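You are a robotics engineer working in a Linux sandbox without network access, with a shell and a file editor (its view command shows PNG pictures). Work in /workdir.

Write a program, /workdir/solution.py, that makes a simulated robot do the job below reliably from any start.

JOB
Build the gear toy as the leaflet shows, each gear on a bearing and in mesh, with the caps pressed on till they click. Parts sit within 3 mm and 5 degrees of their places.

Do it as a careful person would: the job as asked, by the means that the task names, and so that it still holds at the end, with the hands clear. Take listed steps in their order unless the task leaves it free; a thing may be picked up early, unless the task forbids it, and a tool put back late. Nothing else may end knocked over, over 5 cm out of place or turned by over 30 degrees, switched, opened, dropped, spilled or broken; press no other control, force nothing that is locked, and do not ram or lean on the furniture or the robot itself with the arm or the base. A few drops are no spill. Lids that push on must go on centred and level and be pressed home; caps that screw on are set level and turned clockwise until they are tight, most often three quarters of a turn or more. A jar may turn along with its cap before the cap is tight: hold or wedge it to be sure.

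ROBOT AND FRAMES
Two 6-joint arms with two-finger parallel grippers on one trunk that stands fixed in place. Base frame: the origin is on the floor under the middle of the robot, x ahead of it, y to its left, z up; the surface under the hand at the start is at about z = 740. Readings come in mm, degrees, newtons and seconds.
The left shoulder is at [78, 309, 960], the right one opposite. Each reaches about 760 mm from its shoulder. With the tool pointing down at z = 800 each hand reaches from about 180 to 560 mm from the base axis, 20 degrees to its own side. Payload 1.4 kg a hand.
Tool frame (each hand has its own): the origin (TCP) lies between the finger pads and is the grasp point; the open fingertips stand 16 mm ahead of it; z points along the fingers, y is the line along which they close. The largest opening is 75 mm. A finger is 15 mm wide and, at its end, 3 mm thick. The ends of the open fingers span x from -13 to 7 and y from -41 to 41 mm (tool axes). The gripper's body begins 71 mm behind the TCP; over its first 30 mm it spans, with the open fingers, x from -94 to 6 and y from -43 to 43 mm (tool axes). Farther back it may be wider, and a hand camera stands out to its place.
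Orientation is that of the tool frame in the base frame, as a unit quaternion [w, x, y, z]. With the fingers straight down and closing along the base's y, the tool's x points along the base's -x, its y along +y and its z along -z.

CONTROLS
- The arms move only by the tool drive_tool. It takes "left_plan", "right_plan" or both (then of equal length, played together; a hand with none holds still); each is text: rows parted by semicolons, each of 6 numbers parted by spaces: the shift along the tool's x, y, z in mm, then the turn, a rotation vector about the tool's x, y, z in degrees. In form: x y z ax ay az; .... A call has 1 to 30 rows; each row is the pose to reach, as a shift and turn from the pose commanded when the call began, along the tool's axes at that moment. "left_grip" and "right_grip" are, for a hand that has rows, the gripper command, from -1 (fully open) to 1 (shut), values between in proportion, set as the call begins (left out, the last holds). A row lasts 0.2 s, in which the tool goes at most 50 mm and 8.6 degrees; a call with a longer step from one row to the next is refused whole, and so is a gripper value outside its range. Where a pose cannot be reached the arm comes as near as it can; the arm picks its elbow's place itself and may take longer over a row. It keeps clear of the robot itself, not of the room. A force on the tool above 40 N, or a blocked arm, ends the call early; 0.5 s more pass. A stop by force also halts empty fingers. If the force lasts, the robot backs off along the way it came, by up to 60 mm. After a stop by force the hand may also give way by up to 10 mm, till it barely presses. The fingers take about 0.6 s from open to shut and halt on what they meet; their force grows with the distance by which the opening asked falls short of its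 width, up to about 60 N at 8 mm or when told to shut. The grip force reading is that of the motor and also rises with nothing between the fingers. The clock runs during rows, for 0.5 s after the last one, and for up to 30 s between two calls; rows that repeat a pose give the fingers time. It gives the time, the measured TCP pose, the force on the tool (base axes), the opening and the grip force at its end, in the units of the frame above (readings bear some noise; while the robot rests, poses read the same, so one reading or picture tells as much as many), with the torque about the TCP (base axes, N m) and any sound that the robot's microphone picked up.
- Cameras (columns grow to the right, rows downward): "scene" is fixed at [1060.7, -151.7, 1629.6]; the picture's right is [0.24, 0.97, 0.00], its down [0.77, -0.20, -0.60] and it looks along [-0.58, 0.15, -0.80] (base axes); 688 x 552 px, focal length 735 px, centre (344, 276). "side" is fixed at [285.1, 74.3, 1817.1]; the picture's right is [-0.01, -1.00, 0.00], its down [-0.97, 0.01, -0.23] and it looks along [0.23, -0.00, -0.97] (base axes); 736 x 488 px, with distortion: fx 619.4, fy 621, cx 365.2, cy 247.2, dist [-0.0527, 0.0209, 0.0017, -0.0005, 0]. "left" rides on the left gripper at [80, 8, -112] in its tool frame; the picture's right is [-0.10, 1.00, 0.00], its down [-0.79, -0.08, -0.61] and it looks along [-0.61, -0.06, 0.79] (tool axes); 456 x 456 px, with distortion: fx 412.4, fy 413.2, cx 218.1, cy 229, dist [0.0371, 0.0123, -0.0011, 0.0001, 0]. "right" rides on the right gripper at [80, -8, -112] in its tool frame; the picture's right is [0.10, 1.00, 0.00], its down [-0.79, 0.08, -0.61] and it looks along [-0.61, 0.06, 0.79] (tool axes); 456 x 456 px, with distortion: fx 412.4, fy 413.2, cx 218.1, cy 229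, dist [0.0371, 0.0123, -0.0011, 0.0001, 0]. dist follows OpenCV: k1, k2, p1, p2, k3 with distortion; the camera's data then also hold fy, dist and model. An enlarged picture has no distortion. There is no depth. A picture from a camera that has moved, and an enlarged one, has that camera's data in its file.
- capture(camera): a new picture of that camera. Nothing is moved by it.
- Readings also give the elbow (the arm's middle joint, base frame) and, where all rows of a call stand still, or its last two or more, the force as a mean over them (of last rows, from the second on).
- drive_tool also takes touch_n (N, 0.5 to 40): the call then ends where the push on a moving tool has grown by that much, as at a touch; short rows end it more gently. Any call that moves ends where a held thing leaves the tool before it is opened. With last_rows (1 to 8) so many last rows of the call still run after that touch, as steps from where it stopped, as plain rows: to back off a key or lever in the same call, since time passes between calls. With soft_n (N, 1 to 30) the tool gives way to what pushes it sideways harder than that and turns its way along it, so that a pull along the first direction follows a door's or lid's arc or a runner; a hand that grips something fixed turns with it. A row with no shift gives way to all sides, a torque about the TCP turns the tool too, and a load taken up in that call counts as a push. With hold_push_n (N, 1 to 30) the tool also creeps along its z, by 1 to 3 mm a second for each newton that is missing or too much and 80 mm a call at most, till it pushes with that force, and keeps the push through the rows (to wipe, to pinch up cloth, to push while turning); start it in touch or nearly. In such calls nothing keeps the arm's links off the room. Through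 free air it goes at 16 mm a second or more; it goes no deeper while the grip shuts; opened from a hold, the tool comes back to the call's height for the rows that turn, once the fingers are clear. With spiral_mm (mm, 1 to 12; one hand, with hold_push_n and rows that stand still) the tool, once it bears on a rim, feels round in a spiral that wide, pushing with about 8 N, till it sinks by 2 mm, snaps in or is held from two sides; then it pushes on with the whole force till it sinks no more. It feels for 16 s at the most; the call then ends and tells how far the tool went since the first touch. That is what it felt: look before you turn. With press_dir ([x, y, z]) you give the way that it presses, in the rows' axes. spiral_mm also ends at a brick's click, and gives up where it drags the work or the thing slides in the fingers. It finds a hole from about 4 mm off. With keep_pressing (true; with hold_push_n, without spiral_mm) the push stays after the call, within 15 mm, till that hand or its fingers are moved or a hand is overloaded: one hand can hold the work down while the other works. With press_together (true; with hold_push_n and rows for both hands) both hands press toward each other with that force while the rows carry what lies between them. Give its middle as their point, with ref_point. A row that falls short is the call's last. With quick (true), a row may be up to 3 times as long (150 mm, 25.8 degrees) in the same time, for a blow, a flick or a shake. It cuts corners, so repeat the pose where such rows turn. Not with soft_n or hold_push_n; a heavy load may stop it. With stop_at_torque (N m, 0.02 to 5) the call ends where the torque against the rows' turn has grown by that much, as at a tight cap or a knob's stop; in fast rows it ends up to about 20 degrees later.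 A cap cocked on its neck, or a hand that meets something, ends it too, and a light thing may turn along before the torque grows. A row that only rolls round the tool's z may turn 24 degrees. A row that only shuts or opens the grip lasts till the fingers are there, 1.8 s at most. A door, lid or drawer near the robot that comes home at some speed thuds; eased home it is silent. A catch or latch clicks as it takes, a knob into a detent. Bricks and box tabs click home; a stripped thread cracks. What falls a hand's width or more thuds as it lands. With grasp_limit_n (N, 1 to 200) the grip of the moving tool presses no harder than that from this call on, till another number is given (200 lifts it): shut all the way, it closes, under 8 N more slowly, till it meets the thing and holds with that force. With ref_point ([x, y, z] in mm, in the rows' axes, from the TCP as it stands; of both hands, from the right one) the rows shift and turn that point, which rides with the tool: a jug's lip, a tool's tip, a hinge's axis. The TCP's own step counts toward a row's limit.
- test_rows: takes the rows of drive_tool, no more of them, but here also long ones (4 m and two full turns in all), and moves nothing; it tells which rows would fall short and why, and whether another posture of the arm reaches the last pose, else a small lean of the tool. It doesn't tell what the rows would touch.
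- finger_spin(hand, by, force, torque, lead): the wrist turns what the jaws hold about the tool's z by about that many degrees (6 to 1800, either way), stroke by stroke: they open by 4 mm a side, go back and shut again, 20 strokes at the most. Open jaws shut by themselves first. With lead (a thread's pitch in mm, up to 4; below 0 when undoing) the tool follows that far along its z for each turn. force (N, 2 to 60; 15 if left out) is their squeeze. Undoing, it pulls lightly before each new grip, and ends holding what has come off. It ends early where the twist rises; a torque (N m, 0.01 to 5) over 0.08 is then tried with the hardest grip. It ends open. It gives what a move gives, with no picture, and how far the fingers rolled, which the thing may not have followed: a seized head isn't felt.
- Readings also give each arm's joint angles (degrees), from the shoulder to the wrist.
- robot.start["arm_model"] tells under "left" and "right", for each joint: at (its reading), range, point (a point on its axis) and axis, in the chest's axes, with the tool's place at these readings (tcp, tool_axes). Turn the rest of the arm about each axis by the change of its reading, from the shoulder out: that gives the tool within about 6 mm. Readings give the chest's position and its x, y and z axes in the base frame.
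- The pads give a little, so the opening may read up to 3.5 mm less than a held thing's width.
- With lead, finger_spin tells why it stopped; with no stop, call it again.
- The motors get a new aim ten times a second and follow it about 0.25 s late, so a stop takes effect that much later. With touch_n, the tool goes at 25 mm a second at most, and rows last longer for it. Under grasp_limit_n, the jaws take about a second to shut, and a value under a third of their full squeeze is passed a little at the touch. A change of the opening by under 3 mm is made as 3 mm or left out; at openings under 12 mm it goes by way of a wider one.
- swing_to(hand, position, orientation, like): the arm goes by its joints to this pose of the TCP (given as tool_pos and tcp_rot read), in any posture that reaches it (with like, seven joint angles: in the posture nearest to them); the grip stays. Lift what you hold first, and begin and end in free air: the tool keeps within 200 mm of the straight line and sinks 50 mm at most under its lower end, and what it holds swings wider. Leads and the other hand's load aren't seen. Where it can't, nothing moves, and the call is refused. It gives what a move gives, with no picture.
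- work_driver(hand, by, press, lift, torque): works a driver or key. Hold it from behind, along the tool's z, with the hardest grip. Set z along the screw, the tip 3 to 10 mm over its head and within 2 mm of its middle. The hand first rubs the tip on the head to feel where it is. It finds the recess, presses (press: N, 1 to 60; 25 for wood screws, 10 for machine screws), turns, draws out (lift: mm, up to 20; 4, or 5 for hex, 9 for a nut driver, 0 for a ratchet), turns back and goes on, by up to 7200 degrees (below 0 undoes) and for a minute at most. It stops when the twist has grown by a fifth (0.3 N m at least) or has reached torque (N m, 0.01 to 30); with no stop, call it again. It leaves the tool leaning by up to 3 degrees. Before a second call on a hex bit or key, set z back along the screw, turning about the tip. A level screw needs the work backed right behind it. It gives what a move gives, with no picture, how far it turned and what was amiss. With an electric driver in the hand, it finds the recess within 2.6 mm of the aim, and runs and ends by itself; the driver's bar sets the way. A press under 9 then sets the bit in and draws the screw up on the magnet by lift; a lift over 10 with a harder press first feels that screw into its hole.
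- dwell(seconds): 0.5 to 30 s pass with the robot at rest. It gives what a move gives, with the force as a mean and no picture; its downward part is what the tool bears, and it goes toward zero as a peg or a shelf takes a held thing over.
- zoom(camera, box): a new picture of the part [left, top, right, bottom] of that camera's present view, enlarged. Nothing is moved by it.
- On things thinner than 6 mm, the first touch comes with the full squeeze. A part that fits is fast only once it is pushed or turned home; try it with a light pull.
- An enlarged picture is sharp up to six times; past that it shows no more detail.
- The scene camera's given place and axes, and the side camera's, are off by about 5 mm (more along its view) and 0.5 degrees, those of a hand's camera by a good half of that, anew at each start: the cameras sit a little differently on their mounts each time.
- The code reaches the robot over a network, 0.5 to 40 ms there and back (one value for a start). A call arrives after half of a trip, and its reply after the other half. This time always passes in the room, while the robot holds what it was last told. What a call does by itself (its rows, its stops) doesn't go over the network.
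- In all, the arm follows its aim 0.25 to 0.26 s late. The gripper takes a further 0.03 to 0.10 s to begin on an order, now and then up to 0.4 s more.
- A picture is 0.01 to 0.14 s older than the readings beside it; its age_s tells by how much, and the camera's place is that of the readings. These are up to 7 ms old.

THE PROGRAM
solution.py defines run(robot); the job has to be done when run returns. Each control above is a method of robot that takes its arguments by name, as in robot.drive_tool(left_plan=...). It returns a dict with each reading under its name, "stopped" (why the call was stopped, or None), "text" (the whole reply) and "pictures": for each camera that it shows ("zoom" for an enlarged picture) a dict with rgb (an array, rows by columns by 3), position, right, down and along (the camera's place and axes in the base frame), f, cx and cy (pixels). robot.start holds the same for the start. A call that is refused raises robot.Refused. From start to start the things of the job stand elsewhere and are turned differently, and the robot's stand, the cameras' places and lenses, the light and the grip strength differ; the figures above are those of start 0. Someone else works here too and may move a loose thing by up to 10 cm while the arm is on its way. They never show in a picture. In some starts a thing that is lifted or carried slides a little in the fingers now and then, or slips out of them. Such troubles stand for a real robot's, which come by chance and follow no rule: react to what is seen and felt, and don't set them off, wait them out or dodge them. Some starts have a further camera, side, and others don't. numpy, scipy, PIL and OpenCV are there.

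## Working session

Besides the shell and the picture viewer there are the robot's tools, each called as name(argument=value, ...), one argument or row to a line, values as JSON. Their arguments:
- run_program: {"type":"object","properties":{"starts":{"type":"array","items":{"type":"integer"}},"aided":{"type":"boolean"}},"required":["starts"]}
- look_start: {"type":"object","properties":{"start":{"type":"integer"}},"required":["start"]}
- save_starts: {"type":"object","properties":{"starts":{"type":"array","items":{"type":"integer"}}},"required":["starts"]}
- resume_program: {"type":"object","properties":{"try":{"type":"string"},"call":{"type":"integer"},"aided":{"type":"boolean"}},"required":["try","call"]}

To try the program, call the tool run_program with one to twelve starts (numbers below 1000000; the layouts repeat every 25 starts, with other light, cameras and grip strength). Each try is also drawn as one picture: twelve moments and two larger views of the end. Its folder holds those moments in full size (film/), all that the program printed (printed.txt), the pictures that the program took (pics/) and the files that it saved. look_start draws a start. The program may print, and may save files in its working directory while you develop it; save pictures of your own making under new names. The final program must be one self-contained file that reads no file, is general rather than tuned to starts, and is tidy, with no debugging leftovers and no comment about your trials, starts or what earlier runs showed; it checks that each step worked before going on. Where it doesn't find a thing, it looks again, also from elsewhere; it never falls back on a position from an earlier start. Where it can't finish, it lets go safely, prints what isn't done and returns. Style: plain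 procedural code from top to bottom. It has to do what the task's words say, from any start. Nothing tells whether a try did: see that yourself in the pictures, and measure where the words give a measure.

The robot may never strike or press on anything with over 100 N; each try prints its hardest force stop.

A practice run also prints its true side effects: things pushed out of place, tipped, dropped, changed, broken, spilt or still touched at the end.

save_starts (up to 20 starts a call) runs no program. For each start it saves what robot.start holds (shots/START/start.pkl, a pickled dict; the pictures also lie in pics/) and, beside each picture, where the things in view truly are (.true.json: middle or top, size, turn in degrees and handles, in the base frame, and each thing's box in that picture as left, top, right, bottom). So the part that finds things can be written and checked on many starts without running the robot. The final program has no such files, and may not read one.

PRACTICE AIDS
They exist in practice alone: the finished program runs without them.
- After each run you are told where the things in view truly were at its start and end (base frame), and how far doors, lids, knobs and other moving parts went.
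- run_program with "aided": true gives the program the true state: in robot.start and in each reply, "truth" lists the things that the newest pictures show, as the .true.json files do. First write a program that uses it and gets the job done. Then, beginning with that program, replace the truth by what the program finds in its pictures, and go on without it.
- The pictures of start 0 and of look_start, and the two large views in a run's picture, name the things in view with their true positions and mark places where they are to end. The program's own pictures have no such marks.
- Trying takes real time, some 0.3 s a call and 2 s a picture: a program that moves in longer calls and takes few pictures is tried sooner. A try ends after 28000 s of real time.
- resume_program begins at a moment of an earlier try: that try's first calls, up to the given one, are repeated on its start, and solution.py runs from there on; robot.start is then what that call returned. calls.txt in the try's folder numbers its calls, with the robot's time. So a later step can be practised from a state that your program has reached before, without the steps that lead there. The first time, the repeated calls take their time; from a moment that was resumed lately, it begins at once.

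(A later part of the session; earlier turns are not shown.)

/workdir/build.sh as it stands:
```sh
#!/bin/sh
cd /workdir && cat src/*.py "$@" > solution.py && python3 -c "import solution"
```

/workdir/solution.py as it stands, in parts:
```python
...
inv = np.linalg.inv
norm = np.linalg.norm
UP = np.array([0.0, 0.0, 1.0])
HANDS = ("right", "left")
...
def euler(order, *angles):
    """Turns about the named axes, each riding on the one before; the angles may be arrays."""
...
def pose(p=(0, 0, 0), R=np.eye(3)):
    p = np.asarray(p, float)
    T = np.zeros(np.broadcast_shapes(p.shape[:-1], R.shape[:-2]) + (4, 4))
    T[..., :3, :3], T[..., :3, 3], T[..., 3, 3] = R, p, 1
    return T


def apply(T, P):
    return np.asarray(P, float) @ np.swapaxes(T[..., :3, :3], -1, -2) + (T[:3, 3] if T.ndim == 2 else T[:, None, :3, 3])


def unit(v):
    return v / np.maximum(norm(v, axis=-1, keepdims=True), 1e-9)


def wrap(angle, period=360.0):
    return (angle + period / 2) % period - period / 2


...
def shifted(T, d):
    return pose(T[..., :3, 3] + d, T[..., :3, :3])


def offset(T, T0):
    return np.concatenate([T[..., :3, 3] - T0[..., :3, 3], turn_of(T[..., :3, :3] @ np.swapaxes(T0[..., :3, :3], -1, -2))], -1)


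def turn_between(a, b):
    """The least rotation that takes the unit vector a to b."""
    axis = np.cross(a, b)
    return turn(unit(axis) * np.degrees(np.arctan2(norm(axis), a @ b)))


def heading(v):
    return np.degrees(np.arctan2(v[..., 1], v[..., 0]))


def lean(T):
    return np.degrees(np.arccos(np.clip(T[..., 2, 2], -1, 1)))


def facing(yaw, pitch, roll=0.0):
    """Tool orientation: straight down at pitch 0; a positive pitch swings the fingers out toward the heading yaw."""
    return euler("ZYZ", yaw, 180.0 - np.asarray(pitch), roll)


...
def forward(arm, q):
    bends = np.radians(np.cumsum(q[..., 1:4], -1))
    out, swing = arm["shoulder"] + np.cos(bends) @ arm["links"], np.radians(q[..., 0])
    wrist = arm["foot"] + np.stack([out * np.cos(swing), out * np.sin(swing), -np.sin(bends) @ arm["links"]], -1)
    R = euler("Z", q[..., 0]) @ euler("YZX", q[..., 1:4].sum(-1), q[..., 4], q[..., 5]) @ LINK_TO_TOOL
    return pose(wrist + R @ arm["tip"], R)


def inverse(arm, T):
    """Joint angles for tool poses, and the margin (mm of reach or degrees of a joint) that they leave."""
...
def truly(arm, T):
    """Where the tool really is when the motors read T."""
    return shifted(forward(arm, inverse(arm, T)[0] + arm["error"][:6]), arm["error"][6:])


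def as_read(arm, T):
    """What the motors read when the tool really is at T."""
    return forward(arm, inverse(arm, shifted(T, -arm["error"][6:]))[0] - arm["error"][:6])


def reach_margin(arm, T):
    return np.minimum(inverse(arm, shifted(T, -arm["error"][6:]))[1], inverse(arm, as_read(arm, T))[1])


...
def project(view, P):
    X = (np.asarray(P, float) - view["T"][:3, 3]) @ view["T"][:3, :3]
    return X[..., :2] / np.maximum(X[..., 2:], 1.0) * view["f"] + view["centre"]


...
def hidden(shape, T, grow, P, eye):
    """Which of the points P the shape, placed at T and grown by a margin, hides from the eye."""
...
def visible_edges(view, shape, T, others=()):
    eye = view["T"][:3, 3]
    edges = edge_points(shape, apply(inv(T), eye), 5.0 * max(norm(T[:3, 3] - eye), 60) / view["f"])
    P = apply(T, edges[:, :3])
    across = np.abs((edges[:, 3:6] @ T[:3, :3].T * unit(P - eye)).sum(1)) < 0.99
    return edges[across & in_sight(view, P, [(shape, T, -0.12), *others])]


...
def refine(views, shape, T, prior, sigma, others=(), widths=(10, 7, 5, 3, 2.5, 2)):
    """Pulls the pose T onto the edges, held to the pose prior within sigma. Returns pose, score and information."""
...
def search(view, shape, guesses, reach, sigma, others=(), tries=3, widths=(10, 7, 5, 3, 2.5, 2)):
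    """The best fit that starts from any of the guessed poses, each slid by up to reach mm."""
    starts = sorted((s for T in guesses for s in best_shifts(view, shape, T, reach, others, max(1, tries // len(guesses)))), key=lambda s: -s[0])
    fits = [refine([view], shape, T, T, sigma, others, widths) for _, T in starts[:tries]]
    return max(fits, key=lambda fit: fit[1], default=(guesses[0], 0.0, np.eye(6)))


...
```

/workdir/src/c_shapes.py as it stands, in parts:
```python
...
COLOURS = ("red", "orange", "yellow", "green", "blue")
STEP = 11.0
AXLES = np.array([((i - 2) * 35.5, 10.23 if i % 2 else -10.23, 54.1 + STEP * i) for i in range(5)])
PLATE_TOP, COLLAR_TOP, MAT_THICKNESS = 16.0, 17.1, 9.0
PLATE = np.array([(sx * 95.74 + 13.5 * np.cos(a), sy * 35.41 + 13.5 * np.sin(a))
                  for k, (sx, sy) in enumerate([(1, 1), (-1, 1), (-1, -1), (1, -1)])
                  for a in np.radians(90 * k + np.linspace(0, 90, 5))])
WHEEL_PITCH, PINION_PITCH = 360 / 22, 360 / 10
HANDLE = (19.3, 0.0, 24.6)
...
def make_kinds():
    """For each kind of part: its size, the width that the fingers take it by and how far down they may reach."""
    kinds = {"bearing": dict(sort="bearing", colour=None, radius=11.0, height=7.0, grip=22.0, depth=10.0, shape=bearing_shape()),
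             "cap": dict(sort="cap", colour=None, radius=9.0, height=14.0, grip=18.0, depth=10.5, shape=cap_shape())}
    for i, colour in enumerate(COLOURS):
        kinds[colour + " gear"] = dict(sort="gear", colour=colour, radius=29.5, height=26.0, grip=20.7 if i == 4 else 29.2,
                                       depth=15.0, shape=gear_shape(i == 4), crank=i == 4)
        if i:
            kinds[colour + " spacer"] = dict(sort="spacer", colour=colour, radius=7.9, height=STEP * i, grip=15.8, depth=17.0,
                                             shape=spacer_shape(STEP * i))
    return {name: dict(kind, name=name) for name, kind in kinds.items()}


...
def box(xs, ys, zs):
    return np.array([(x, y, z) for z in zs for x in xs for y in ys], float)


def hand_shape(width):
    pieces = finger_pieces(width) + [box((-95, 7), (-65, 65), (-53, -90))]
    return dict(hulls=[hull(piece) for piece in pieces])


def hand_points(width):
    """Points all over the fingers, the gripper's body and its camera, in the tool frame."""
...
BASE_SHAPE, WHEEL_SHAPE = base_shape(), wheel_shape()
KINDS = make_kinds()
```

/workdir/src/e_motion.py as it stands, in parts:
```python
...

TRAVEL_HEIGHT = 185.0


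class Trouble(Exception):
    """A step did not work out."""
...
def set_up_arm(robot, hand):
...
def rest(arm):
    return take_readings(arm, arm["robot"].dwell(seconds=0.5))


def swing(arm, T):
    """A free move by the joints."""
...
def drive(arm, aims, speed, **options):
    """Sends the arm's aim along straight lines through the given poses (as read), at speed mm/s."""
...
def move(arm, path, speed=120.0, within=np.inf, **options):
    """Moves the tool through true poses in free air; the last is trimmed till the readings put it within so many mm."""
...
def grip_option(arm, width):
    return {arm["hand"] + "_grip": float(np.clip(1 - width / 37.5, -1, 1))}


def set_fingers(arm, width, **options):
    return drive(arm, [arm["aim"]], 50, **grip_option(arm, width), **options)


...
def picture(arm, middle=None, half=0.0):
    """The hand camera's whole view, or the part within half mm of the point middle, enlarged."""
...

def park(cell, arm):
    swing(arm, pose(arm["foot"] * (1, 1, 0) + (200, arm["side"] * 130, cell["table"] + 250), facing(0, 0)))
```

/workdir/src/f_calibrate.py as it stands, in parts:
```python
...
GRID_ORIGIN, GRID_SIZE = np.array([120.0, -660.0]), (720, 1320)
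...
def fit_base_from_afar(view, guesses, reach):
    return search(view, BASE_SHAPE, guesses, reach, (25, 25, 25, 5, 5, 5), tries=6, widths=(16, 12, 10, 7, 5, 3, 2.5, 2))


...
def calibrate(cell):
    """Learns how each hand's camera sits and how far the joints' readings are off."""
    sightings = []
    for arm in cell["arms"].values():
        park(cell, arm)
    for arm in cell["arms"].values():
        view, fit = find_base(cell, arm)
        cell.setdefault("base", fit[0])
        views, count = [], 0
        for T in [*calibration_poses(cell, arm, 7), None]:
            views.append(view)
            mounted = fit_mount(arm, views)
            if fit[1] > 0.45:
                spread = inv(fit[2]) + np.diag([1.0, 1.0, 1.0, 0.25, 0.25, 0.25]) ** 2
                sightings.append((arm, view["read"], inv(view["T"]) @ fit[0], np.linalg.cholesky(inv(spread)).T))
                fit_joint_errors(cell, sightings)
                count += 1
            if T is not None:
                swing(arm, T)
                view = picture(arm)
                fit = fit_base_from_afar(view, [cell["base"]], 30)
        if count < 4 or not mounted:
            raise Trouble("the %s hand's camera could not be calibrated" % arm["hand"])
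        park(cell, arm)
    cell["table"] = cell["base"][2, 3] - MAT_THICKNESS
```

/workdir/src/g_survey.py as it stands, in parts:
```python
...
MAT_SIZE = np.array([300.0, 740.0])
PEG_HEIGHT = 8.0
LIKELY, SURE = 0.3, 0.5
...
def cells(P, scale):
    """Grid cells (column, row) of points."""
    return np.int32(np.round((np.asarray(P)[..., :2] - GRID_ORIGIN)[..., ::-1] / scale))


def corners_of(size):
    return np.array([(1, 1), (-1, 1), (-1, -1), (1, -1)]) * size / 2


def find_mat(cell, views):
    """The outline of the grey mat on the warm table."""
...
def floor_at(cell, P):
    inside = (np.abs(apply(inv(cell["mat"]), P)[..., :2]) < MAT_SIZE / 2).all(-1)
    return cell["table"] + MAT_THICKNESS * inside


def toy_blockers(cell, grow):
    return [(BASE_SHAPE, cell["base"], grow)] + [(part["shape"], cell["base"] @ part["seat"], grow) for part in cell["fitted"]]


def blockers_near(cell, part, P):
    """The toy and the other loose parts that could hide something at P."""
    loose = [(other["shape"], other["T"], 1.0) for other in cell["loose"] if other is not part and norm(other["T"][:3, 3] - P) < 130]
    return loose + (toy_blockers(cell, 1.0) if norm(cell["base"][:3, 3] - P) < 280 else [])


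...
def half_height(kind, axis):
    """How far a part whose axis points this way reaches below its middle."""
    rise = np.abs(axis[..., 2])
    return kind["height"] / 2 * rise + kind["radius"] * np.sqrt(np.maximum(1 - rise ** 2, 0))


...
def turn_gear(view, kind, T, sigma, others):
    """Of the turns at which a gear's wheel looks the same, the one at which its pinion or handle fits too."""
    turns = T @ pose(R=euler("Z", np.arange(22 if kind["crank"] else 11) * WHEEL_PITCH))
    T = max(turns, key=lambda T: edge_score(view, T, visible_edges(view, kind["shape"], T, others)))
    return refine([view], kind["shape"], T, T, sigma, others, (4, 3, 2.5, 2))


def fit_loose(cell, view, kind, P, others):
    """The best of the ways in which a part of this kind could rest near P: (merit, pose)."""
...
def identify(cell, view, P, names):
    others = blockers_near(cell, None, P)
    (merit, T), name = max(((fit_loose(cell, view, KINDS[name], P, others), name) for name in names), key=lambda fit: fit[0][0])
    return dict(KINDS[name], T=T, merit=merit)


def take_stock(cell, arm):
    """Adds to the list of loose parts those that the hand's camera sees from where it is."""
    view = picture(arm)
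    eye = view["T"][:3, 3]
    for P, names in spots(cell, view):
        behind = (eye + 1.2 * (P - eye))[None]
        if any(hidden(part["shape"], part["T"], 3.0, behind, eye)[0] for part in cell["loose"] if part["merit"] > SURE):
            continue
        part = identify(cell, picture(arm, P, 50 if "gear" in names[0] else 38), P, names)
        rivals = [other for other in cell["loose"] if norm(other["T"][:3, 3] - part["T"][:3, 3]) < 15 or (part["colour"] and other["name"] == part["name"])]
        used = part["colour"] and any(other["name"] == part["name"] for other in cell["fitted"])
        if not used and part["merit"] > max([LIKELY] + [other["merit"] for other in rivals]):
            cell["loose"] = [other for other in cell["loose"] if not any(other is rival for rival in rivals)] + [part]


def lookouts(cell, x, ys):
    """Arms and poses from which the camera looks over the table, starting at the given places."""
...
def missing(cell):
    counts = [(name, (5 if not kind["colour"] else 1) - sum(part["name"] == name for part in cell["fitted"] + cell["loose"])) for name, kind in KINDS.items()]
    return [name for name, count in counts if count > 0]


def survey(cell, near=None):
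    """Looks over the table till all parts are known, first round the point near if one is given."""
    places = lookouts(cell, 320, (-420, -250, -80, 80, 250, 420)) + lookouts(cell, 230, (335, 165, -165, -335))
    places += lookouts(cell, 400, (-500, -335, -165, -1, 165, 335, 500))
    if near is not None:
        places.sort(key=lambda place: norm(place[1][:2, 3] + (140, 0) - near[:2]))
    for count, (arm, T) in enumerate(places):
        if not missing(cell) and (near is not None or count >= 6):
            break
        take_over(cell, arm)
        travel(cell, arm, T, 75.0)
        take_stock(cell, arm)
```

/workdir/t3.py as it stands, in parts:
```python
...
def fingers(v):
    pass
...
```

```bash
cd /workdir && python3 - <<'EOF'
s=open('src/c_shapes.py').read()
s=s.replace('''    return {name: dict(kind, name=name) for name, kind in kinds.items()}
''','''    for name, kind in kinds.items():
        kind.update(name=name, bulk=[(0, 0, kind["radius"], -kind["height"] / 2, kind["height"] / 2)])
        if kind["sort"] == "gear":
            kind["bulk"] = [(0, 0, 29.5, -13, -5), (0, 0, kind["grip"] / 2, -5, 13)] + [(*HANDLE[:2], 4.5, -5, HANDLE[2])] * kind["crank"]
    return kinds


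def bulk_points(solids, T):
    """For each of the solids, points round its two ends."""
    ring = euler("Z", np.arange(0, 360, 22.5))[:, :, 0]
    return [apply(T, np.concatenate([r * ring + (x, y, z) for z in ends])) for x, y, r, *ends in solids]


def toy_shape(fitted):
    """The base with the parts that are on it. The gears, which may turn, only block the view."""
    shape = {key: list(items) for key, items in BASE_SHAPE.items()}
    for part in fitted:
        own = dict(solids=part["bulk"]) if part["sort"] == "gear" else part["shape"]
        for key, items in own.items():
            for x, y, r, *rest in items:
                heights = 1 if key == "rings" else 2
                shape[key].append((*apply(part["seat"], (x, y, 0))[:2], r, *np.add(rest[:heights], part["seat"][2, 3]), *rest[heights:]))
    return shape
''')
open('src/c_shapes.py','w').write(s)
s=open('src/g_survey.py').read()
s=s.replace('''    return [(BASE_SHAPE, cell["base"], grow)] + [(part["shape"], cell["base"] @ part["seat"], grow) for part in cell["fitted"]]
''','''    return [(toy_shape(cell["fitted"]), cell["base"], grow)]
''').replace('''[(other["shape"], other["T"], 1.0) for other''','''[(dict(solids=other["bulk"]), other["T"], 0.5) for other''').replace('''hidden(part["shape"], part["T"], 3.0, behind, eye)''','''hidden(dict(solids=part["bulk"]), part["T"], 3.0, behind, eye)''')
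s=s.replace('''def take_stock(cell, arm):
    """Adds to the list of loose parts those that the hand's camera sees from where it is."""
    view = picture(arm)
    eye''','''def take_stock(cell, arm):
    """Adds to the list of loose parts those that the hand's camera sees from where it is."""
    view = picture(arm)
    eye''')
s=s.replace('''def survey(cell, near=None):''','''def find_ground(cell):
    """Finds the mat in pictures from both hands."""
    views = []
    for arm, T in lookouts(cell, 320, (-100, -400, 100, 400)):
        take_over(cell, arm)
        swing(arm, T)
        views.append(picture(arm))
    find_mat(cell, views)


def survey(cell, near=None):''')
open('src/g_survey.py','w').write(s)
s=open('src/e_motion.py').read()
s=s[:s.index('def park(')]+'''def parking(cell, arm):
    return pose(arm["foot"] * (1, 1, 0) + (200, arm["side"] * 130, cell["table"] + 250), facing(0, 0))


def take_over(cell, arm):
    """Sends the other arm out of the way."""
    other = cell["arms"]["left" if arm["hand"] == "right" else "right"]
    if norm(offset(other["tool"], parking(cell, other))[:3]) > 40:
        if "mat" in cell:
            travel(cell, other, parking(cell, other))
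        else:
            swing(other, parking(cell, other))


'''
s=s.replace('TRAVEL_HEIGHT = 185.0\n\n\n','')
open('src/e_motion.py','w').write(s)
s=open('src/f_calibrate.py').read()
s=s.replace('''    for arm in cell["arms"].values():
        park(cell, arm)
    for arm in cell["arms"].values():
        view''','''    for arm in cell["arms"].values():
        take_over(cell, arm)
        view''').replace('''        park(cell, arm)
''','')
open('src/f_calibrate.py','w').write(s)
EOF
cat > src/h_plan.py <<'EOF'
# ---------------------------------------------------------------- choosing poses that are in reach and clear of things

MARGINS = (2.5, 7.0, 14.0)
PAD = np.array([0.0, 0.0, 10.0])
FINGERTIPS = box((-6, 7), (-1, 1), (16,))
YAWS, PITCHES = (a.ravel() for a in np.meshgrid(np.arange(-150.0, 151.0, 7.5), np.arange(-40.0, 66.0, 2.5)))
ORIENTATIONS = facing(YAWS, PITCHES)


def height_maps(cell, without=None, toy=True):
    """The heights of all that stands on the table, once for each of the margins that are added round things."""
    pieces = [apply(cell["mat"], np.c_[corners_of(MAT_SIZE), np.zeros(4)])]
    if toy:
        pieces += [apply(cell["base"], np.c_[PLATE, np.full(len(PLATE), COLLAR_TOP)])] + bulk_points(BASE_SHAPE["solids"], cell["base"])
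        pieces += [piece for part in cell["fitted"] if part is not without for piece in bulk_points(part["bulk"], cell["base"] @ part["seat"])]
    pieces += [piece for part in cell["loose"] if part is not without for piece in bulk_points(part["bulk"], part["T"])]
    maps = np.full((len(MARGINS), *GRID_SIZE), cell["table"], np.float32)
    x, y = np.ogrid[:GRID_SIZE[0], :GRID_SIZE[1]]
    behind_mat = (x + GRID_ORIGIN[0] - cell["mat"][0, 3]) * cell["mat"][0, 0] + (y + GRID_ORIGIN[1] - cell["mat"][1, 3]) * cell["mat"][1, 0] - MAT_SIZE[0] / 2
    for heights, margin in zip(maps, MARGINS):
        for piece in sorted(pieces, key=lambda piece: piece[:, 2].max()):
            outline, top = cv2.convexHull(cells(piece, 1)), float(piece[:, 2].max())
            cv2.fillConvexPoly(heights, outline, top)
            cv2.polylines(heights, [outline], True, top, int(2 * margin))
        np.maximum(heights, cell["table"] + 1.7 * (behind_mat - 40 + 2 * margin), out=heights, casting="unsafe")
    return maps


def clearance(maps, poses, points):
    """For each map and each pose, how far the lowest of the points stays above the map."""
    P = apply(poses, points)
    col, row = np.moveaxis(np.clip(cells(P, 1), 0, np.array(GRID_SIZE[::-1]) - 1), -1, 0)
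    return (P[..., 2] - 0.03 * norm(points - PAD, axis=1) - maps[:, row, col]).min(-1)


def rate(arm, maps, poses, width):
    """What speaks against each tool pose: little reach to spare, a twisted wrist, things near the hand."""
    margin = np.minimum(reach_margin(arm, poses), reach_margin(arm, shifted(poses, 40 * UP)) + 2)
    q = inverse(arm, poses)[0]
    cost = np.where(margin > 3, 12 / np.maximum(margin, 3) + (q[:, 4] / 45) ** 2 + (q[:, 5] / 90) ** 2 + ((q[:, 1:4].sum(1) - 80) / 30) ** 2, np.inf)
    near = np.argsort(cost)[:min(400, np.isfinite(cost).sum())]
    gaps, total = clearance(maps, poses[near], hand_points(width)), np.full(len(poses), np.inf)
    total[near] = cost[near] + np.where(gaps[0] < 0.3, np.inf, 4.0 * (gaps[1] < 0) + 1.0 * (gaps[2] < 0))
    return total


def tip_drop(R):
    """How far the fingertips reach below the pads' middle."""
    return -((FINGERTIPS - PAD) @ np.swapaxes(R, -1, -2))[..., 2].min(-1)


def attitude(T):
    """0 for a part that stands upright, 90 for one that lies, 180 for one that is upside down."""
    return 90 * int(np.round(lean(T) / 90))


def grasps(cell, part):
    """Tool poses that take the part, with the opening to come in with and a cost for each."""
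    centre, axis = part["T"][:3, 3], part["T"][:3, 2]
    floor = centre[2] - half_height(part, axis) - (PEG_HEIGHT if part["sort"] == "bearing" and centre[2] > floor_at(cell, centre) + 8 else 0)
    if attitude(part["T"]) == 90:
        skew = np.abs(wrap(YAWS - heading(axis), 180))
        for chosen, width, cost in ((skew < 26, part["grip"], (skew / 12) ** 2), (skew > 74, part["height"], 6 + ((90 - skew) / 7) ** 2)):
            R = ORIENTATIONS[chosen]
            yield pose(centre + UP * np.maximum(floor + 2 + tip_drop(R) - centre[2], 0)[:, None] - R @ PAD, R), width, cost[chosen]
    else:
        up = axis * np.sign(axis[2])
        tilt = turn_between(UP, up) if abs(axis[2]) < 0.997 else np.eye(3)
        chosen = PITCHES % 5 == 0
        R = ORIENTATIONS[chosen]
        rise = max(part["height"] / 2 - part["depth"], floor + 2 - centre[2]) + tip_drop(R)
        poses, cost = pose(centre + up * rise[:, None] - tilt @ R @ PAD, tilt @ R), np.zeros(len(R))
        if part["sort"] == "gear":
            spin = YAWS[chosen] - heading(tilt.T @ part["T"][:3, 0])
            cost = np.where(np.abs(wrap(spin, 180)) < 35, np.abs(wrap(spin, 180)) / 35, np.inf) if part["crank"] else (wrap(spin, PINION_PITCH) / 6) ** 2
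        yield poses, part["grip"], cost


def in_hand(part, tool, width):
    """The pose in the tool frame that the part takes when the fingers shut on it."""
    G = inv(tool) @ part["T"]
    axis = unit(G[:3, 2] * ((1, 0, 1) if width == part["grip"] else (0, 1, 0)))
    return pose(G[:3, 3] * (1, 0, 1), turn_between(G[:3, 2], axis) @ G[:3, :3])


def upright_ways(part):
    return (0, 180) if part["sort"] == "spacer" else (0,)


def axle_settings(cell, part, G, seat):
    """Tool poses that hold the part, gripped as G says, on its seat; with a cost for each."""
    target = cell["base"] @ seat
    spins = np.arange(22) * WHEEL_PITCH if part["sort"] == "gear" else np.arange(0, 360, 7.5)
    poses = np.concatenate([target @ pose(R=euler("ZY", spins, way)) @ inv(G) for way in upright_ways(part)])
    floor = cell["base"][2, 3] + COLLAR_TOP
    lift = np.maximum(floor + 1.5 - (apply(poses, PAD[None])[:, 0, 2] - tip_drop(poses[:, :3, :3])), 0)
    return shifted(poses, lift[:, None] * UP), lift / 3


def free_spots(cell, maps, arm, part):
    """Level places with room round them, in easy reach of the arm and as near to the toy as can be."""
    P = np.array([(x, y, 0.0) for x in range(320, 521, 20) for y in range(-400, 401, 20)])
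    P[:, 2] = floor_at(cell, P)
    ring = np.concatenate([euler("Z", np.arange(0, 360, 20)) @ (r, 0, 0) for r in np.linspace(0, part["radius"] + 30, 5)])
    col, row = np.moveaxis(cells(P[:, None] + ring, 1), -1, 0)
    level = np.abs(maps[1, row, col] - P[:, 2:]).max(1) < 1
    radius = norm((P - arm["foot"])[:, :2], axis=1)
    P = P[level & (radius < 520) & (P[:, 1] * arm["side"] > -60)]
    chosen = []
    for spot in sorted(P, key=lambda spot: abs(spot[1] - cell["base"][1, 3])):
        if all(norm(spot - other) > 55 for other in chosen):
            chosen.append(spot)
    return np.array(chosen).reshape(-1, 3)


def table_settings(cell, maps, arm, part, G, ways):
    """Tool poses that set the part, gripped as G says, down on a free spot in one of the given attitudes."""
    axes = ORIENTATIONS @ G[:3, 2]
    tilt = np.min([np.abs(np.degrees(np.arccos(np.clip(axes[:, 2], -1, 1))) - way) for way in ways], 0)
    chosen = (tilt < 11) & (YAWS % 15 == 0) & ((tilt < 1.3) | (PITCHES % 5 == 0))
    R, axes, tilt = ORIENTATIONS[chosen], axes[chosen], tilt[chosen]
    middle = UP * (half_height(part, axes) + 0.5)[:, None]
    lift = np.maximum(1.5 - (middle + R @ (PAD - G[:3, 3]))[:, 2] + tip_drop(R), 0)
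    spots = free_spots(cell, maps, arm, part)[:, None]
    poses = pose(spots + middle + lift[:, None] * UP - R @ G[:3, 3], R).reshape(-1, 4, 4)
    cost = ((tilt / 4) ** 2 + lift / 2 + np.abs(spots[..., 1] - cell["base"][1, 3]) / 200).ravel()
    if ways == (90,):
        landed = poses @ G
        flips = [pose(landed[:, :3, 3] - R @ PAD + 4 * UP, R) for yaw in (heading(landed[:, :3, 2]) + way for way in upright_ways(part))
                 for R in (facing(yaw, -30), facing(yaw + 180, 47))]
        cost += np.where(np.max([reach_margin(arm, flip) for flip in flips], 0) > 8, 0, np.inf)
    return poses, cost


def best_setting(cell, maps, arm, part, G, width, goal):
    """The best tool pose for letting the part go, and its cost. The goal is a seat on the toy or attitudes on the table."""
    poses, cost = table_settings(cell, maps, arm, part, G, goal) if isinstance(goal, tuple) else axle_settings(cell, part, G, goal)
    poses, cost = poses[np.isfinite(cost)], cost[np.isfinite(cost)]
    if not len(poses):
        return None, np.inf
    cost = cost + rate(arm, maps, poses, width + 8)
    return poses[cost.argmin()], cost.min()


def best_move(cell, maps, part, goal):
    """(cost, arm, grasp, width) of the best way to bring the part to the goal with one grip."""
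    best = (np.inf, None, None, None)
    for arm in cell["arms"].values():
        for poses, width, cost in grasps(cell, part):
            poses, cost = poses[np.isfinite(cost)], cost[np.isfinite(cost)]
            cost, tried = cost + rate(arm, maps, poses, opening(part, width)), []
            for k in np.argsort(cost):
                G = in_hand(part, poses[k], width)
                if cost[k] >= best[0]:
                    break
                if all(G[:3, 2] @ axis < 0.9995 for axis in tried):
                    tried.append(G[:3, 2])
                    total = cost[k] + best_setting(cell, maps, arm, part, G, width, goal)[1]
                    best = min(best, (total, arm, poses[k], width), key=lambda move: move[0])
    return best


def opening(part, width):
    return width + (20 if attitude(part["T"]) == 90 else 12)


def plan_move(cell, part, seat):
    """The next move for a part: onto its seat if one grip will do, else to a better place or attitude on the table."""
    maps, now = height_maps(cell, part), attitude(part["T"])
    if now in upright_ways(part):
        goals = [(seat, 0), (upright_ways(part), 14 * (1 + part.get("moves", 0)))]
    elif now == 90:
        goals = [(seat, 0), (upright_ways(part), 6), ((90,), 30)]
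    else:
        goals = [((90,), 0), ((180,), 30)]
    best = (np.inf,)
    for goal, extra in goals:
        if best[0] > extra:
            cost, *move = best_move(cell, maps, part, goal)
            best = min(best, (cost + extra, *move, goal), key=lambda move: move[0])
    if best[0] == np.inf:
        raise Trouble("the %s is out of reach" % part["name"])
    return best[1:]


def travel(cell, arm, T, width=None):
    """Lifts the hand, crosses over as low as is safe and comes down at T; the fingers take the given opening on the way."""
    maps, points = height_maps(cell)[2:], hand_points(max(arm["width"], width or 0))
    if arm["held"]:
        points = np.concatenate([points, *bulk_points(arm["held"]["bulk"], arm["held"]["G"])])
    ends = np.array([arm["tool"], T])
    for level in np.arange(ends[:, 2, 3].min(), cell["table"] + 290, 12):
        q = inverse(arm, as_read(arm, shifted(ends, np.maximum(level - ends[:, 2, 3:], 0) * UP)))[0]
        q = np.clip(q, arm["limits"][:, 0] + 2, arm["limits"][:, 1] - 2)
        aims = forward(arm, np.linspace(*q, 81))
        if clearance(maps, truly(arm, aims), points).min() > 20:
            break
    steps = offset(aims[1:], aims[:-1])
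    rows = np.cumsum(np.maximum(norm(steps[:, :3], axis=1) / 32, norm(steps[:, 3:], axis=1) / 6))
    if norm(offset(aims[0], arm["read"])[:3]) > 4:
        move(arm, truly(arm, aims[0]), 100)
    crossing = aims[1:][np.r_[np.diff(rows // 1) > 0, True]]
    move(arm, truly(arm, crossing), 220, **(grip_option(arm, width) if width else {}))
    if norm(offset(arm["tool"], T)[:3]) > 4:
        move(arm, T, 100)


EOF
cat > src/i_handle.py <<'EOF'
# ---------------------------------------------------------------- taking parts and setting them down

GRIP_FORCE = 22


def forget(cell, part):
    cell["loose"] = [other for other in cell["loose"] if other is not part]


def close_up(arm, part, T):
    return picture(arm, T[:3, 3], np.hypot(part["radius"], part["height"] / 2) + 14)


def see_held(arm, view=None, reach=6):
    """Fits the held part where it sits between the fingers. False if it is not there."""
    part = arm["held"]
    view = view or close_up(arm, part, arm["tool"] @ part["G"])
    local = dict(view, T=arm["mount"], blockers=[(hand_shape(view["width"]), np.eye(4), 0.5)])
    G, sigma = part["G"], (2.5, 1.5, 2.5, 3, 4, 3)
    fits = [refine([local], part["shape"], G, G, sigma, widths=(7, 5, 3, 2.5, 2))]
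    if reach:
        guesses = [G @ pose(R=euler("Z", spin)) for spin in ((-8, -4, 0, 4, 8) if part["sort"] == "gear" else (0,))]
        fits.append(search(local, part["shape"], guesses, reach, sigma))
    G, score, _ = max(fits, key=lambda fit: fit[1])
    if part["sort"] == "gear" and reach:
        G, score, _ = turn_gear(local, part, G, sigma, ())
    if score > 0.35:
        part["G"] = G
    return score > 0.35


def pick(cell, arm, part, grasp, width):
    """Takes the part. False if it turns out to lie elsewhere or otherwise, so that the plan has to be made anew."""
    planned = part["T"]
    take_over(cell, arm)
    hover = (half_height(part, planned[:3, 2]) + planned[2, 3]) - (apply(grasp, PAD)[2] - tip_drop(grasp[:3, :3]))
    travel(cell, arm, shifted(grasp, (hover + 30) * UP), opening(part, width))
    P = planned[:3, 3]
    others = blockers_near(cell, part, P)
    merit, T = fit_loose(cell, picture(arm, P, part["radius"] + part["height"] / 2 + 20), part, P, others)
    if merit < LIKELY:
        forget(cell, part)
        survey(cell, P)
        return False
    part["T"] = T
    alike = abs(T[:3, 2] @ planned[:3, 2]) if part["sort"] == "spacer" else T[:3, 2] @ planned[:3, 2]
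    if alike < 0.99 or norm(T[:3, 3] - P) > 9:
        return False
    move(arm, shifted(grasp, T[:3, 3] - P + (hover + 5) * UP), 60)
    T, score, _ = refine([close_up(arm, part, T)], part["shape"], T, T, (3, 3, 2, 2, 2, 3), others, (16, 12, 8, 5, 3, 2.5, 2))
    if score < 0.35:
        return False
    part["T"] = T
    move(arm, shifted(grasp, T[:3, 3] - P), 40, within=1.2)
    part["G"] = in_hand(part, arm["tool"], width)
    set_fingers(arm, 0, grasp_limit_n=GRIP_FORCE)
    forget(cell, part)
    if not width - 5 < arm["width"] < width + 2.5:
        let_go(cell, arm, opening(part, width))
        survey(cell, P)
        return False
    arm["held"], part["width"] = part, arm["width"]
    move(arm, shifted(arm["tool"], 30 * UP), 50)
    if not see_held(arm):
        raise Trouble("the %s is not seen in the hand" % part["name"])
    return True


def let_go(cell, arm, width, rise=45):
    set_fingers(arm, width)
    arm["held"] = None
    move(arm, shifted(arm["tool"], rise * UP), 70)


def set_down(cell, arm, ways):
    """Sets the held part down on a free spot and looks how it came to rest."""
    part = arm["held"]
    T, cost = best_setting(cell, height_maps(cell), arm, part, part["G"], part["width"], ways)
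    if cost == np.inf:
        raise Trouble("there is no place for the %s" % part["name"])
    travel(cell, arm, shifted(T, 15 * UP))
    move(arm, T, 30, within=1.5)
    P = (arm["tool"] @ part["G"])[:3, 3]
    let_go(cell, arm, part["width"] + 14)
    found = identify(cell, picture(arm, P, part["radius"] + part["height"] / 2 + 25), P, [part["name"]])
    if found["merit"] > LIKELY:
        cell["loose"].append(dict(found, moves=part.get("moves", 0) + 1))
    else:
        survey(cell, P)


# ---------------------------------------------------------------- putting parts on the axles

def see_toy(cell, arm, views, reach=0):
    """Fits the base, with all that is on it, in the pictures."""
    shape, T, sigma = toy_shape(cell["fitted"]), cell["base"], (4, 4, 3, 1, 1, 2)
    others = [(dict(solids=arm["held"]["bulk"]), arm["tool"] @ arm["held"]["G"], 1.5)] if arm["held"] else []
    if reach:
        T = search(views[0], shape, [T], reach, sigma, others)[0]
    T, score, _ = refine(views, shape, T, T, sigma, others, (9, 7, 5, 3, 2.5, 2))
    if score > 0.3:
        cell["base"] = T
    return score > 0.3


def holding_at(cell, arm, seat, rise):
    """The tool pose, turned as little as can be, that holds the part so many mm above its seat."""
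    part, target = arm["held"], cell["base"] @ shifted(seat, rise * UP)
    R = (arm["tool"] @ part["G"])[:3, :3]
    R = turn_between(R[:, 2], target[:3, 2] * np.sign(R[2, 2])) @ R
    if part["sort"] == "gear":
        R = R @ euler("Z", wrap(heading(R.T @ target[:3, 0]), WHEEL_PITCH))
    return pose(target[:3, 3], R) @ inv(part["G"])


def sight(cell, arm, axle, seat, reach=0):
    """Looks at the held part and the toy together. Returns where the part's lower end is, from its seat's."""
    part = arm["held"]
    T = arm["tool"] @ part["G"]
    tip = apply(cell["base"], AXLES[axle])
    views = [picture(arm), picture(arm, (T[:3, 3] + tip) / 2, norm(T[:3, 3] - tip) / 2 + np.hypot(part["radius"], part["height"] / 2) + 8)]
    if not (see_held(arm, views[1], 0) or see_held(arm, views[1], 10)):
        raise Trouble("the %s is not seen in the hand" % part["name"])
    if not see_toy(cell, arm, views, reach):
        raise Trouble("the base is not seen")
    T = inv(cell["base"]) @ arm["tool"] @ part["G"]
    return T[:3, 3] - seat[:3, 3] + (UP - T[:3, 2] * np.sign(T[2, 2])) * part["height"] / 2


def thread(cell, arm, axle, seat):
    """Brings the held part over the axle, lowers it onto its seat and lets go."""
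    part = arm["held"]
    T, cost = best_setting(cell, height_maps(cell), arm, part, part["G"], part["width"], seat)
    if cost == np.inf:
        return set_down(cell, arm, upright_ways(part))
    lift = (inv(cell["base"]) @ T @ part["G"])[2, 3] - seat[2, 3]
    to_tip = AXLES[axle, 2] - (seat[2, 3] - part["height"] / 2)
    travel(cell, arm, shifted(T, (to_tip + 22 - lift) * UP))
    sight(cell, arm, axle, seat, 12)
    for attempt in range(4):
        for gap in (10, 3.5):
            move(arm, holding_at(cell, arm, seat, to_tip + gap), 40, within=0.7)
            miss = sight(cell, arm, axle, seat)
        if norm(miss[:2]) < 1.2:
            move(arm, holding_at(cell, arm, seat, max(to_tip - 8, lift)), 20)
            miss = sight(cell, arm, axle, seat)
            if miss[2] < max(to_tip - 4.5, lift + 1.5):
                break
    else:
        raise Trouble("the %s does not go onto its axle" % part["name"])
    move(arm, holding_at(cell, arm, seat, lift + 0.5), 30)
    miss = sight(cell, arm, axle, seat)
    let_go(cell, arm, part["width"] + 9, to_tip + 20)
    check_seat(cell, arm, part, seat, T)


def check_seat(cell, arm, part, seat, T):
    views = [picture(arm), close_up(arm, part, cell["base"] @ seat)]
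    cell["fitted"].append(dict(part, seat=seat))
    see_toy(cell, arm, views)
    cell["fitted"].pop()
    others = toy_blockers(cell, 0.0)
    spins = np.arange(4) * WHEEL_PITCH / 4 if part["sort"] == "gear" else [0]
    guesses = [cell["base"] @ seat @ pose((0, 0, z), euler("Z", spin)) for z in (-8, -4, 0, 4, 8, 12) for spin in spins]
    sigma = (0.4, 0.4, 3, 0.7, 0.7, 5)
    T, score, _ = max((refine(views[1:], part["shape"], T, T, sigma, others) for T in guesses), key=lambda fit: fit[1])
    if part["sort"] == "gear":
        T, score, _ = turn_gear(views[1], part, T, sigma, others)
    found = inv(cell["base"]) @ T
    cell["fitted"].append(dict(part, seat=pose(seat[:3, 3], euler("Z", heading(found[:3, 0])))))
    return found[:3, 3] - seat[:3, 3], score


def seat_of(cell, name, axle):
    """Where a part belongs, in the frame of the base. A gear is turned so that it meshes with the one before."""
    kind, spin = KINDS[name], 0.0
    bottom = COLLAR_TOP + {"spacer": 0, "bearing": STEP * axle, "gear": STEP * axle + 7, "cap": STEP * axle + 33}[kind["sort"]]
    if kind["sort"] == "gear" and axle:
        before = next(part for part in cell["fitted"] if part["name"] == COLOURS[axle - 1] + " gear")
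        line = heading(AXLES[axle] - AXLES[axle - 1])
        spin = line + 180 + WHEEL_PITCH / 2 - wrap(heading(before["seat"][:3, 0]) - line, PINION_PITCH) * WHEEL_PITCH / PINION_PITCH
    return pose((*AXLES[axle, :2], bottom + kind["height"] / 2), euler("Z", spin))


def fit_part(cell, name, axle):
    count = len(cell["fitted"])
    for _ in range(9):
        if name not in [part["name"] for part in cell["loose"]]:
            survey(cell)
        parts = [part for part in cell["loose"] if part["name"] == name]
        if not parts:
            raise Trouble("no %s is to be found" % name)
        part = min(parts, key=lambda part: (attitude(part["T"]), norm(part["T"][:3, 3] - cell["base"][:3, 3])))
        seat = seat_of(cell, name, axle)
        arm, grasp, width, goal = plan_move(cell, part, seat)
        if pick(cell, arm, part, grasp, width):
            if goal is seat:
                thread(cell, arm, axle, seat)
            else:
                set_down(cell, arm, goal)
        if len(cell["fitted"]) > count:
            return
    raise Trouble("the %s could not be fitted" % name)


# ---------------------------------------------------------------- drawing the base nearer

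def base_places(cell):
    """Level poses to which the base can slide without touching anything, the handiest first."""
    start = cell["base"]
    places = np.array([(x, y, start[2, 3]) for x in range(440, 601, 10) for y in range(-120, 121, 10)])
    far = np.max([norm((places - arm["foot"])[:, :2], axis=1) for arm in cell["arms"].values()], 0)
    rim = np.concatenate([np.linspace(p, q, 20) for p, q in zip(PLATE, np.roll(PLATE, 1, 0))])
    rim = np.c_[rim, np.full(len(rim), 1.0)]
    maps = height_maps(cell, toy=False)[2:]
    for P in places[np.argsort(far + 0.5 * places[:, 0])]:
        way = pose(np.linspace(start[:3, 3], P, 12)[2:], start[:3, :3])
        if clearance(maps, way, rim).min() > -5:
            return P
    return start[:3, 3]


def draw_base(cell):
    """Takes the base by its middle axle and slides it to where both arms work on it with ease."""
    goal = base_places(cell)
    shift = (goal - cell["base"][:3, 3]) * (1, 1, 0)
    if norm(shift) < 20:
        return
    maps, loose, best = height_maps(dict(cell, base=cell["base"])), height_maps(cell, toy=False), (np.inf,)
    axle = apply(cell["base"], AXLES[2])
    col, row = cells(axle, 1)
    maps[:, row - 21:row + 22, col - 21:col + 22] = cell["base"][2, 3] + COLLAR_TOP
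    for arm in cell["arms"].values():
        for depth in (45, 35, 25):
            poses = pose(axle - depth * UP - ORIENTATIONS @ PAD, ORIENTATIONS)
            cost = rate(arm, maps, poses, 24) + rate(arm, loose, shifted(poses, shift), 24) - depth / 10
            best = min(best, (cost.min(), arm, poses[cost.argmin()], depth), key=lambda move: move[0])
    if best[0] == np.inf:
        raise Trouble("the base is out of reach")
    _, arm, grasp, depth = best
    take_over(cell, arm)
    grasp = inv(cell["base"]) @ grasp
    travel(cell, arm, shifted(cell["base"] @ grasp, (depth + 25) * UP), 24)
    if not see_toy(cell, arm, [picture(arm)], 15):
        raise Trouble("the base is not seen")
    move(arm, shifted(cell["base"] @ grasp, (depth + 8) * UP), 50, within=1.5)
    move(arm, cell["base"] @ grasp, 50, within=1.5)
    set_fingers(arm, 0, grasp_limit_n=40)
    start = arm["read"]
    drive(arm, [shifted(arm["aim"], shift + 12 * unit(shift))], 40)
    drive(arm, [arm["read"]], 40)
    cell["base"] = shifted(cell["base"], (arm["read"] - start)[:3, 3] * (1, 1, 0))
    let_go(cell, arm, 24, depth + 45)
    pivot = apply(cell["base"], AXLES[2] * (1, 1, 0))
    guesses = [pose(pivot, euler("Z", spin)) @ pose(-pivot) @ cell["base"] for spin in range(-24, 25, 4)]
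    T, score, _ = fit_base_from_afar(picture(arm), guesses, 15)
    if score < 0.35:
        raise Trouble("the base is not seen")
    cell["base"] = pose(np.r_[T[:2, 3], cell["base"][2, 3]], euler("Z", heading(T[:3, 0])))


# ---------------------------------------------------------------- the job

STEPS = ([(colour + " spacer", axle) for axle, colour in enumerate(COLOURS) if axle] + [("bearing", axle) for axle in range(5)]
         + [(colour + " gear", axle) for axle, colour in enumerate(COLOURS)] + [("cap", axle) for axle in range(5)])


def prepare(robot):
    cell = dict(arms={hand: set_up_arm(robot, hand) for hand in HANDS}, table=740.0, loose=[], fitted=[])
    calibrate(cell)
    find_ground(cell)
    survey(cell)
    return cell
EOF
cat > devlib.py <<'EOF'
# development helpers, exec'd after the sources
import os,pickle,time,sys,traceback,copy
np.set_printoptions(precision=1,suppress=True,linewidth=190)
def draw(view,shape,T,others=(),im=None,col=(255,0,255),k=1.0):
    if im is None: im=cv2.resize(view['rgb'],None,fx=k,fy=k,interpolation=cv2.INTER_CUBIC)
    e=visible_edges(view,shape,T,others)
    for u in project(view,apply(T,e[:,:3])): cv2.circle(im,tuple(np.round((u+.5)*k-.5).astype(int).tolist()),1 if k>1.3 else 0,col,-1)
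    return im
def slim(view): return {k:v for k,v in view.items() if k not in('fields','coarse','blockers')}
def fat(view): return dict(view,fields={},blockers=[(hand_shape(view['width']),view['tool'],0.5)])
LOG=[None];CALLS=[0];SIMT=[0.];T0=time.time();NPIC=[0];LAST=[None]
def log(*a):
    if LOG[0] is None: LOG[0]=open('log.txt','w')
    print(f'[{CALLS[0]} {SIMT[0]:.0f}s p{NPIC[0]}]',*[round(float(x),2) if isinstance(x,(float,np.floating)) else x for x in a],file=LOG[0],flush=True)
class Spy:
    def __init__(s,r): s.r=r;s.start=r.start;s.Refused=r.Refused
    def __getattr__(s,n):
        f=getattr(s.r,n)
        def g(**k):
            CALLS[0]+=1;r=f(**k);SIMT[0]=r.get('t',SIMT[0]);NPIC[0]+=n=='zoom'
            if r.get('stopped'): log('STOPPED',r['stopped'])
            extra=[l for l in r['text'].split('\n') if any(w in l.lower() for w in ('sound','heard','click','thud','short','slip'))]
            if extra: log('TEXT',extra)
            LAST[0]=r
            return r
        return g
def bare(cell):
    c=dict(cell);c['arms']={h:{k:v for k,v in a.items() if k!='robot'} for h,a in cell['arms'].items()};return c
def checkpoint(cell,name):
    pickle.dump((bare(cell),CALLS[0]),open(f'cp_{name}.pkl','wb'));log('CHECKPOINT',name,f'real {time.time()-T0:.0f}')
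def restore(robot,path):
    cell,CALLS[0]=pickle.load(open(path,'rb'))
    for a in cell['arms'].values(): a['robot']=robot
    for l in ('loose','fitted'):
        for p in cell[l]: p.update(KINDS[p['name']])
    return cell
def wrap_fn(name,after):
    f=globals()[name]
    def g(*a,**k):
        t=time.process_time();r=f(*a,**k);after(r,time.process_time()-t,*a,**k);return r
    globals()[name]=g
def tool_txt(T): return f'{T[:3,3]} yaw {heading(np.cross(T[:3,1],UP)):.0f} pitch {np.degrees(np.arctan2(T[:3,2]@unit(np.cross(T[:3,1],UP)),-T[2,2])):.0f}'
def part_txt(p): return f"{p['name']} {p['T'][:3,3]} lean {lean(p['T']):.0f} m {p['merit']:.2f}"
def hooks():
    os.makedirs('v',exist_ok=True)
    def keep(r,t,arm,*a):
        r['n']=NPIC[0];pickle.dump(dict(slim(r),hand=arm['hand'],mount=arm['mount'],rgb=cv2.imencode('.jpg',r['rgb'],[1,97])[1]),open(f'v/{NPIC[0]}.pkl','wb'))
    wrap_fn('picture',keep)
    wrap_fn('identify',lambda r,t,cell,view,P,names:log(' identify',P,names,'->',part_txt(r),f'cpu {t:.1f}'))
    wrap_fn('survey',lambda r,t,cell,*a:log('SURVEY missing',missing(cell),*['\n    '+part_txt(p) for p in cell['loose']]))
    wrap_fn('plan_move',lambda r,t,cell,part,seat:log('PLAN',part_txt(part),r[0]['hand'],tool_txt(r[1]),'goal',r[3] if isinstance(r[3],tuple) else 'seat',f'cpu {t:.1f}'))
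    wrap_fn('pick',lambda r,t,cell,arm,part,*a:log(' picked',r,part_txt(part),'w',arm['width'],'G',part.get('G',np.eye(4))[:3,3]))
    wrap_fn('see_held',lambda r,t,arm,*a:log('  held',r,arm['held']['G'][:3,3],(arm['held']['G'][:3,2]*57.3)))
    wrap_fn('sight',lambda r,t,cell,arm,*a:log('  sight',r,'tilt',(inv(cell['base'])@arm['tool']@arm['held']['G'])[:2,2]*57.3,'base',cell['base'][:3,3],'lag',offset(arm['aim'],arm['read'])[:3],'F',arm['force'],f'cpu {t:.1f}'))
    wrap_fn('check_seat',lambda r,t,*a:log(' SEAT',r))
    wrap_fn('draw_base',lambda r,t,cell:log('BASE',cell['base'][:3,3],heading(cell['base'][:3,0])))
def load_view(run,n):
    v=pickle.load(open(f'/workdir/runs/{run}/v/{n}.pkl','rb'));v['rgb']=cv2.imdecode(v['rgb'],1);return fat(v)
EOF
cat > exp3.py <<'EOF'
def run(robot):
    robot=Spy(robot);hooks()
    try:
        cell=prepare(robot);checkpoint(cell,'survey')
        draw_base(cell);checkpoint(cell,'base')
        for k,(name,axle) in enumerate(STEPS[:2]):
            fit_part(cell,name,axle);checkpoint(cell,str(k))
    except Exception: log(traceback.format_exc())
EOF
./build.sh devlib.py exp3.py && cat > t18.py <<'EOF'
from solution import *
cell,out,DD=pickle.load(open('runs/010_start4/survey.pkl','rb'));cell['fitted']=[];cell['loose']=[]
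V=[fat(v) for h,v in out];find_mat(cell,V)
for v in V:
    t=time.time();S=spots(cell,v);print(len(S),time.time()-t)
for P,names in spots(cell,V[1])[:4]+spots(cell,V[4])[:2]:
    t=time.time();p=identify(cell,V[1],P,names);print(names,part_txt(p),time.time()-t)
def mk(name,p,R=np.eye(3)): 
    k=KINDS[name];p=np.r_[p,0.];p[2]=floor_at(cell,p)+half_height(k,R[:,2]);return dict(k,T=pose(p,R),merit=1)
print(base_places(cell))
cell['base']=shifted(cell['base'],(-95,50,0))
for p,ax in [(mk('orange spacer',(670,-20)),1),(mk('blue spacer',(690,-240),euler('ZY',30,90)),4),(mk('cap',(350,-240),euler('X',180)),4),(mk('blue gear',(600,240)),4),(mk('red gear',(660,140)),0),(mk('cap',(450,-240),euler('ZY',100,90)),0)]:
    cell['loose']=[p];t=time.time()
    if 'gear' in p['name']: seat=seat_of(cell,'red gear',0)
    else: seat=seat_of(cell,p['name'],ax)
    try:
        r=plan_move(cell,p,seat);print(part_txt(p),r[0]['hand'],tool_txt(r[1]),r[2],r[3] if isinstance(r[3],tuple) else 'seat',time.time()-t)
        print('   ',tool_txt(best_setting(cell,height_maps(cell,p),r[0],p,in_hand(p,r[1],r[2]),r[2],r[3])[0]))
    except Trouble as e: print(e)
EOF
python3 t18.py
```

```text
12 0.5856554508209229
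16 0.4082937240600586
8 0.38919544219970703
5 0.43357229232788086
6 0.391404390335083
7 0.46410226821899414
['blue spacer'] blue spacer [ 601.5 -335.   769.4] lean 1 m 0.54 0.09238743782043457
['yellow spacer'] yellow spacer [ 724.5 -250.4  747. ] lean 89 m 0.27 0.07172894477844238
['yellow spacer'] yellow spacer [ 400.8 -389.2  756.1] lean 91 m 0.04 0.06754255294799805
['orange spacer'] orange spacer [ 671.7 -156.5  753.3] lean 1 m 0.75 0.06837105751037598
['orange gear'] orange gear [356.6 120.8 752. ] lean 0 m 0.00 0.05274677276611328
['yellow gear'] yellow gear [555.9 249.2 761. ] lean 0 m 0.00 0.009444475173950195
[440.   0. 748.]
orange spacer [670.  -20.  753.5] lean 0 m 1.00 left [663.4 -16.2 765.7] yaw -30 pitch 50 15.8 seat 0.03286147117614746
    [464.2  38.1 782.8] yaw -60 pitch 50
blue spacer [ 690.  -240.   755.9] lean 90 m 1.00 right [ 683.9 -243.5  766.3] yaw 30 pitch 45 15.8 seat 0.05359458923339844
    [439.3 -67.4 794.2] yaw 135 pitch -45
cap [ 350. -240.  746.] lean 180 m 1.00 left [ 343.4 -236.2  758.2] yaw -30 pitch 50 18.0 (90,) 0.33503031730651855
    [440.  232.1 765.6] yaw 90 pitch -40
blue gear [600. 240. 761.] lean 0 m 1.00 left [595.8 240.  776.5] yaw 0 pitch 25 20.7 seat 0.039664506912231445
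    [443.9  68.9 800.6] yaw -25 pitch 25
red gear [660. 140. 761.] lean 0 m 1.00 left [653.6 140.  775.8] yaw 0 pitch 40 29.2 seat 0.041405677795410156
    [444.3  72.6 799.9] yaw -58 pitch 40
cap [ 450. -240.  757.] lean 90 m 1.00 right [ 449.4 -235.4  767. ] yaw 98 pitch -27 18.0 seat 0.26270031929016113
    [438.2  69.8 809.7] yaw -15 pitch 63
```

run_program(
  starts=[0],
)

```text
start 0: the program ran to its end; ended at 111 s after 120 calls; force stops 0; side effects: none; picture: runs/012_start0/film.png
truly, at the start (base frame, mm): gear toy base middle [560.0, -14.0, 798.0], turned 91.0 degrees; skate bearing middle [550.0, -160.0, 760.0], turned -90.0 degrees; double gear middle [569.0, 154.0, 762.0], turned 170.0 degrees; axle spacer middle [638.0, 36.0, 754.0], turned -97.0 degrees; skate bearing middle [538.0, -205.0, 760.0], turned -90.0 degrees; double gear middle [417.0, 180.0, 762.0], turned -9.0 degrees; axle spacer middle [679.0, -16.0, 760.0], turned -139.0 degrees; skate bearing middle [550.0, -250.0, 760.0], turned -90.0 degrees; double gear middle [540.0, 240.0, 762.0], turned -16.0 degrees; axle spacer middle [499.0, -339.0, 765.0], turned -53.0 degrees; skate bearing middle [538.0, -295.0, 760.0], turned -90.0 degrees; double gear middle [673.0, 305.0, 762.0], turned -134.0 degrees; axle spacer middle [682.0, -301.0, 771.0], turned 97.0 degrees; skate bearing middle [550.0, -340.0, 760.0], turned -90.0 degrees; crank gear middle [414.0, 289.0, 768.0], turned -106.0 degrees; axle cap middle [418.0, -144.0, 756.0], turned 6.0 degrees
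truly, at the end (base frame, mm): gear toy base middle [451.0, -12.0, 798.0], turned 71.0 degrees; skate bearing middle [550.0, -160.0, 760.0], turned -90.0 degrees; double gear middle [569.0, 154.0, 762.0], turned 170.0 degrees; axle spacer middle [638.0, 36.0, 754.0], turned -98.0 degrees; skate bearing middle [538.0, -205.0, 760.0], turned -90.0 degrees; double gear middle [417.0, 180.0, 762.0], turned -9.0 degrees; axle spacer middle [679.0, -16.0, 760.0], turned -140.0 degrees; skate bearing middle [550.0, -250.0, 760.0], turned -90.0 degrees; double gear middle [540.0, 240.0, 762.0], turned -16.0 degrees; axle spacer middle [499.0, -339.0, 765.0], turned -53.0 degrees; skate bearing middle [538.0, -295.0, 760.0], turned -90.0 degrees; double gear middle [673.0, 305.0, 762.0], turned -134.0 degrees; axle spacer middle [682.0, -301.0, 771.0], turned 97.0 degrees; skate bearing middle [550.0, -340.0, 760.0], turned -90.0 degrees; crank gear middle [414.0, 289.0, 768.0], turned -106.0 degrees; axle cap middle [418.0, -144.0, 756.0], turned 6.0 degrees
```

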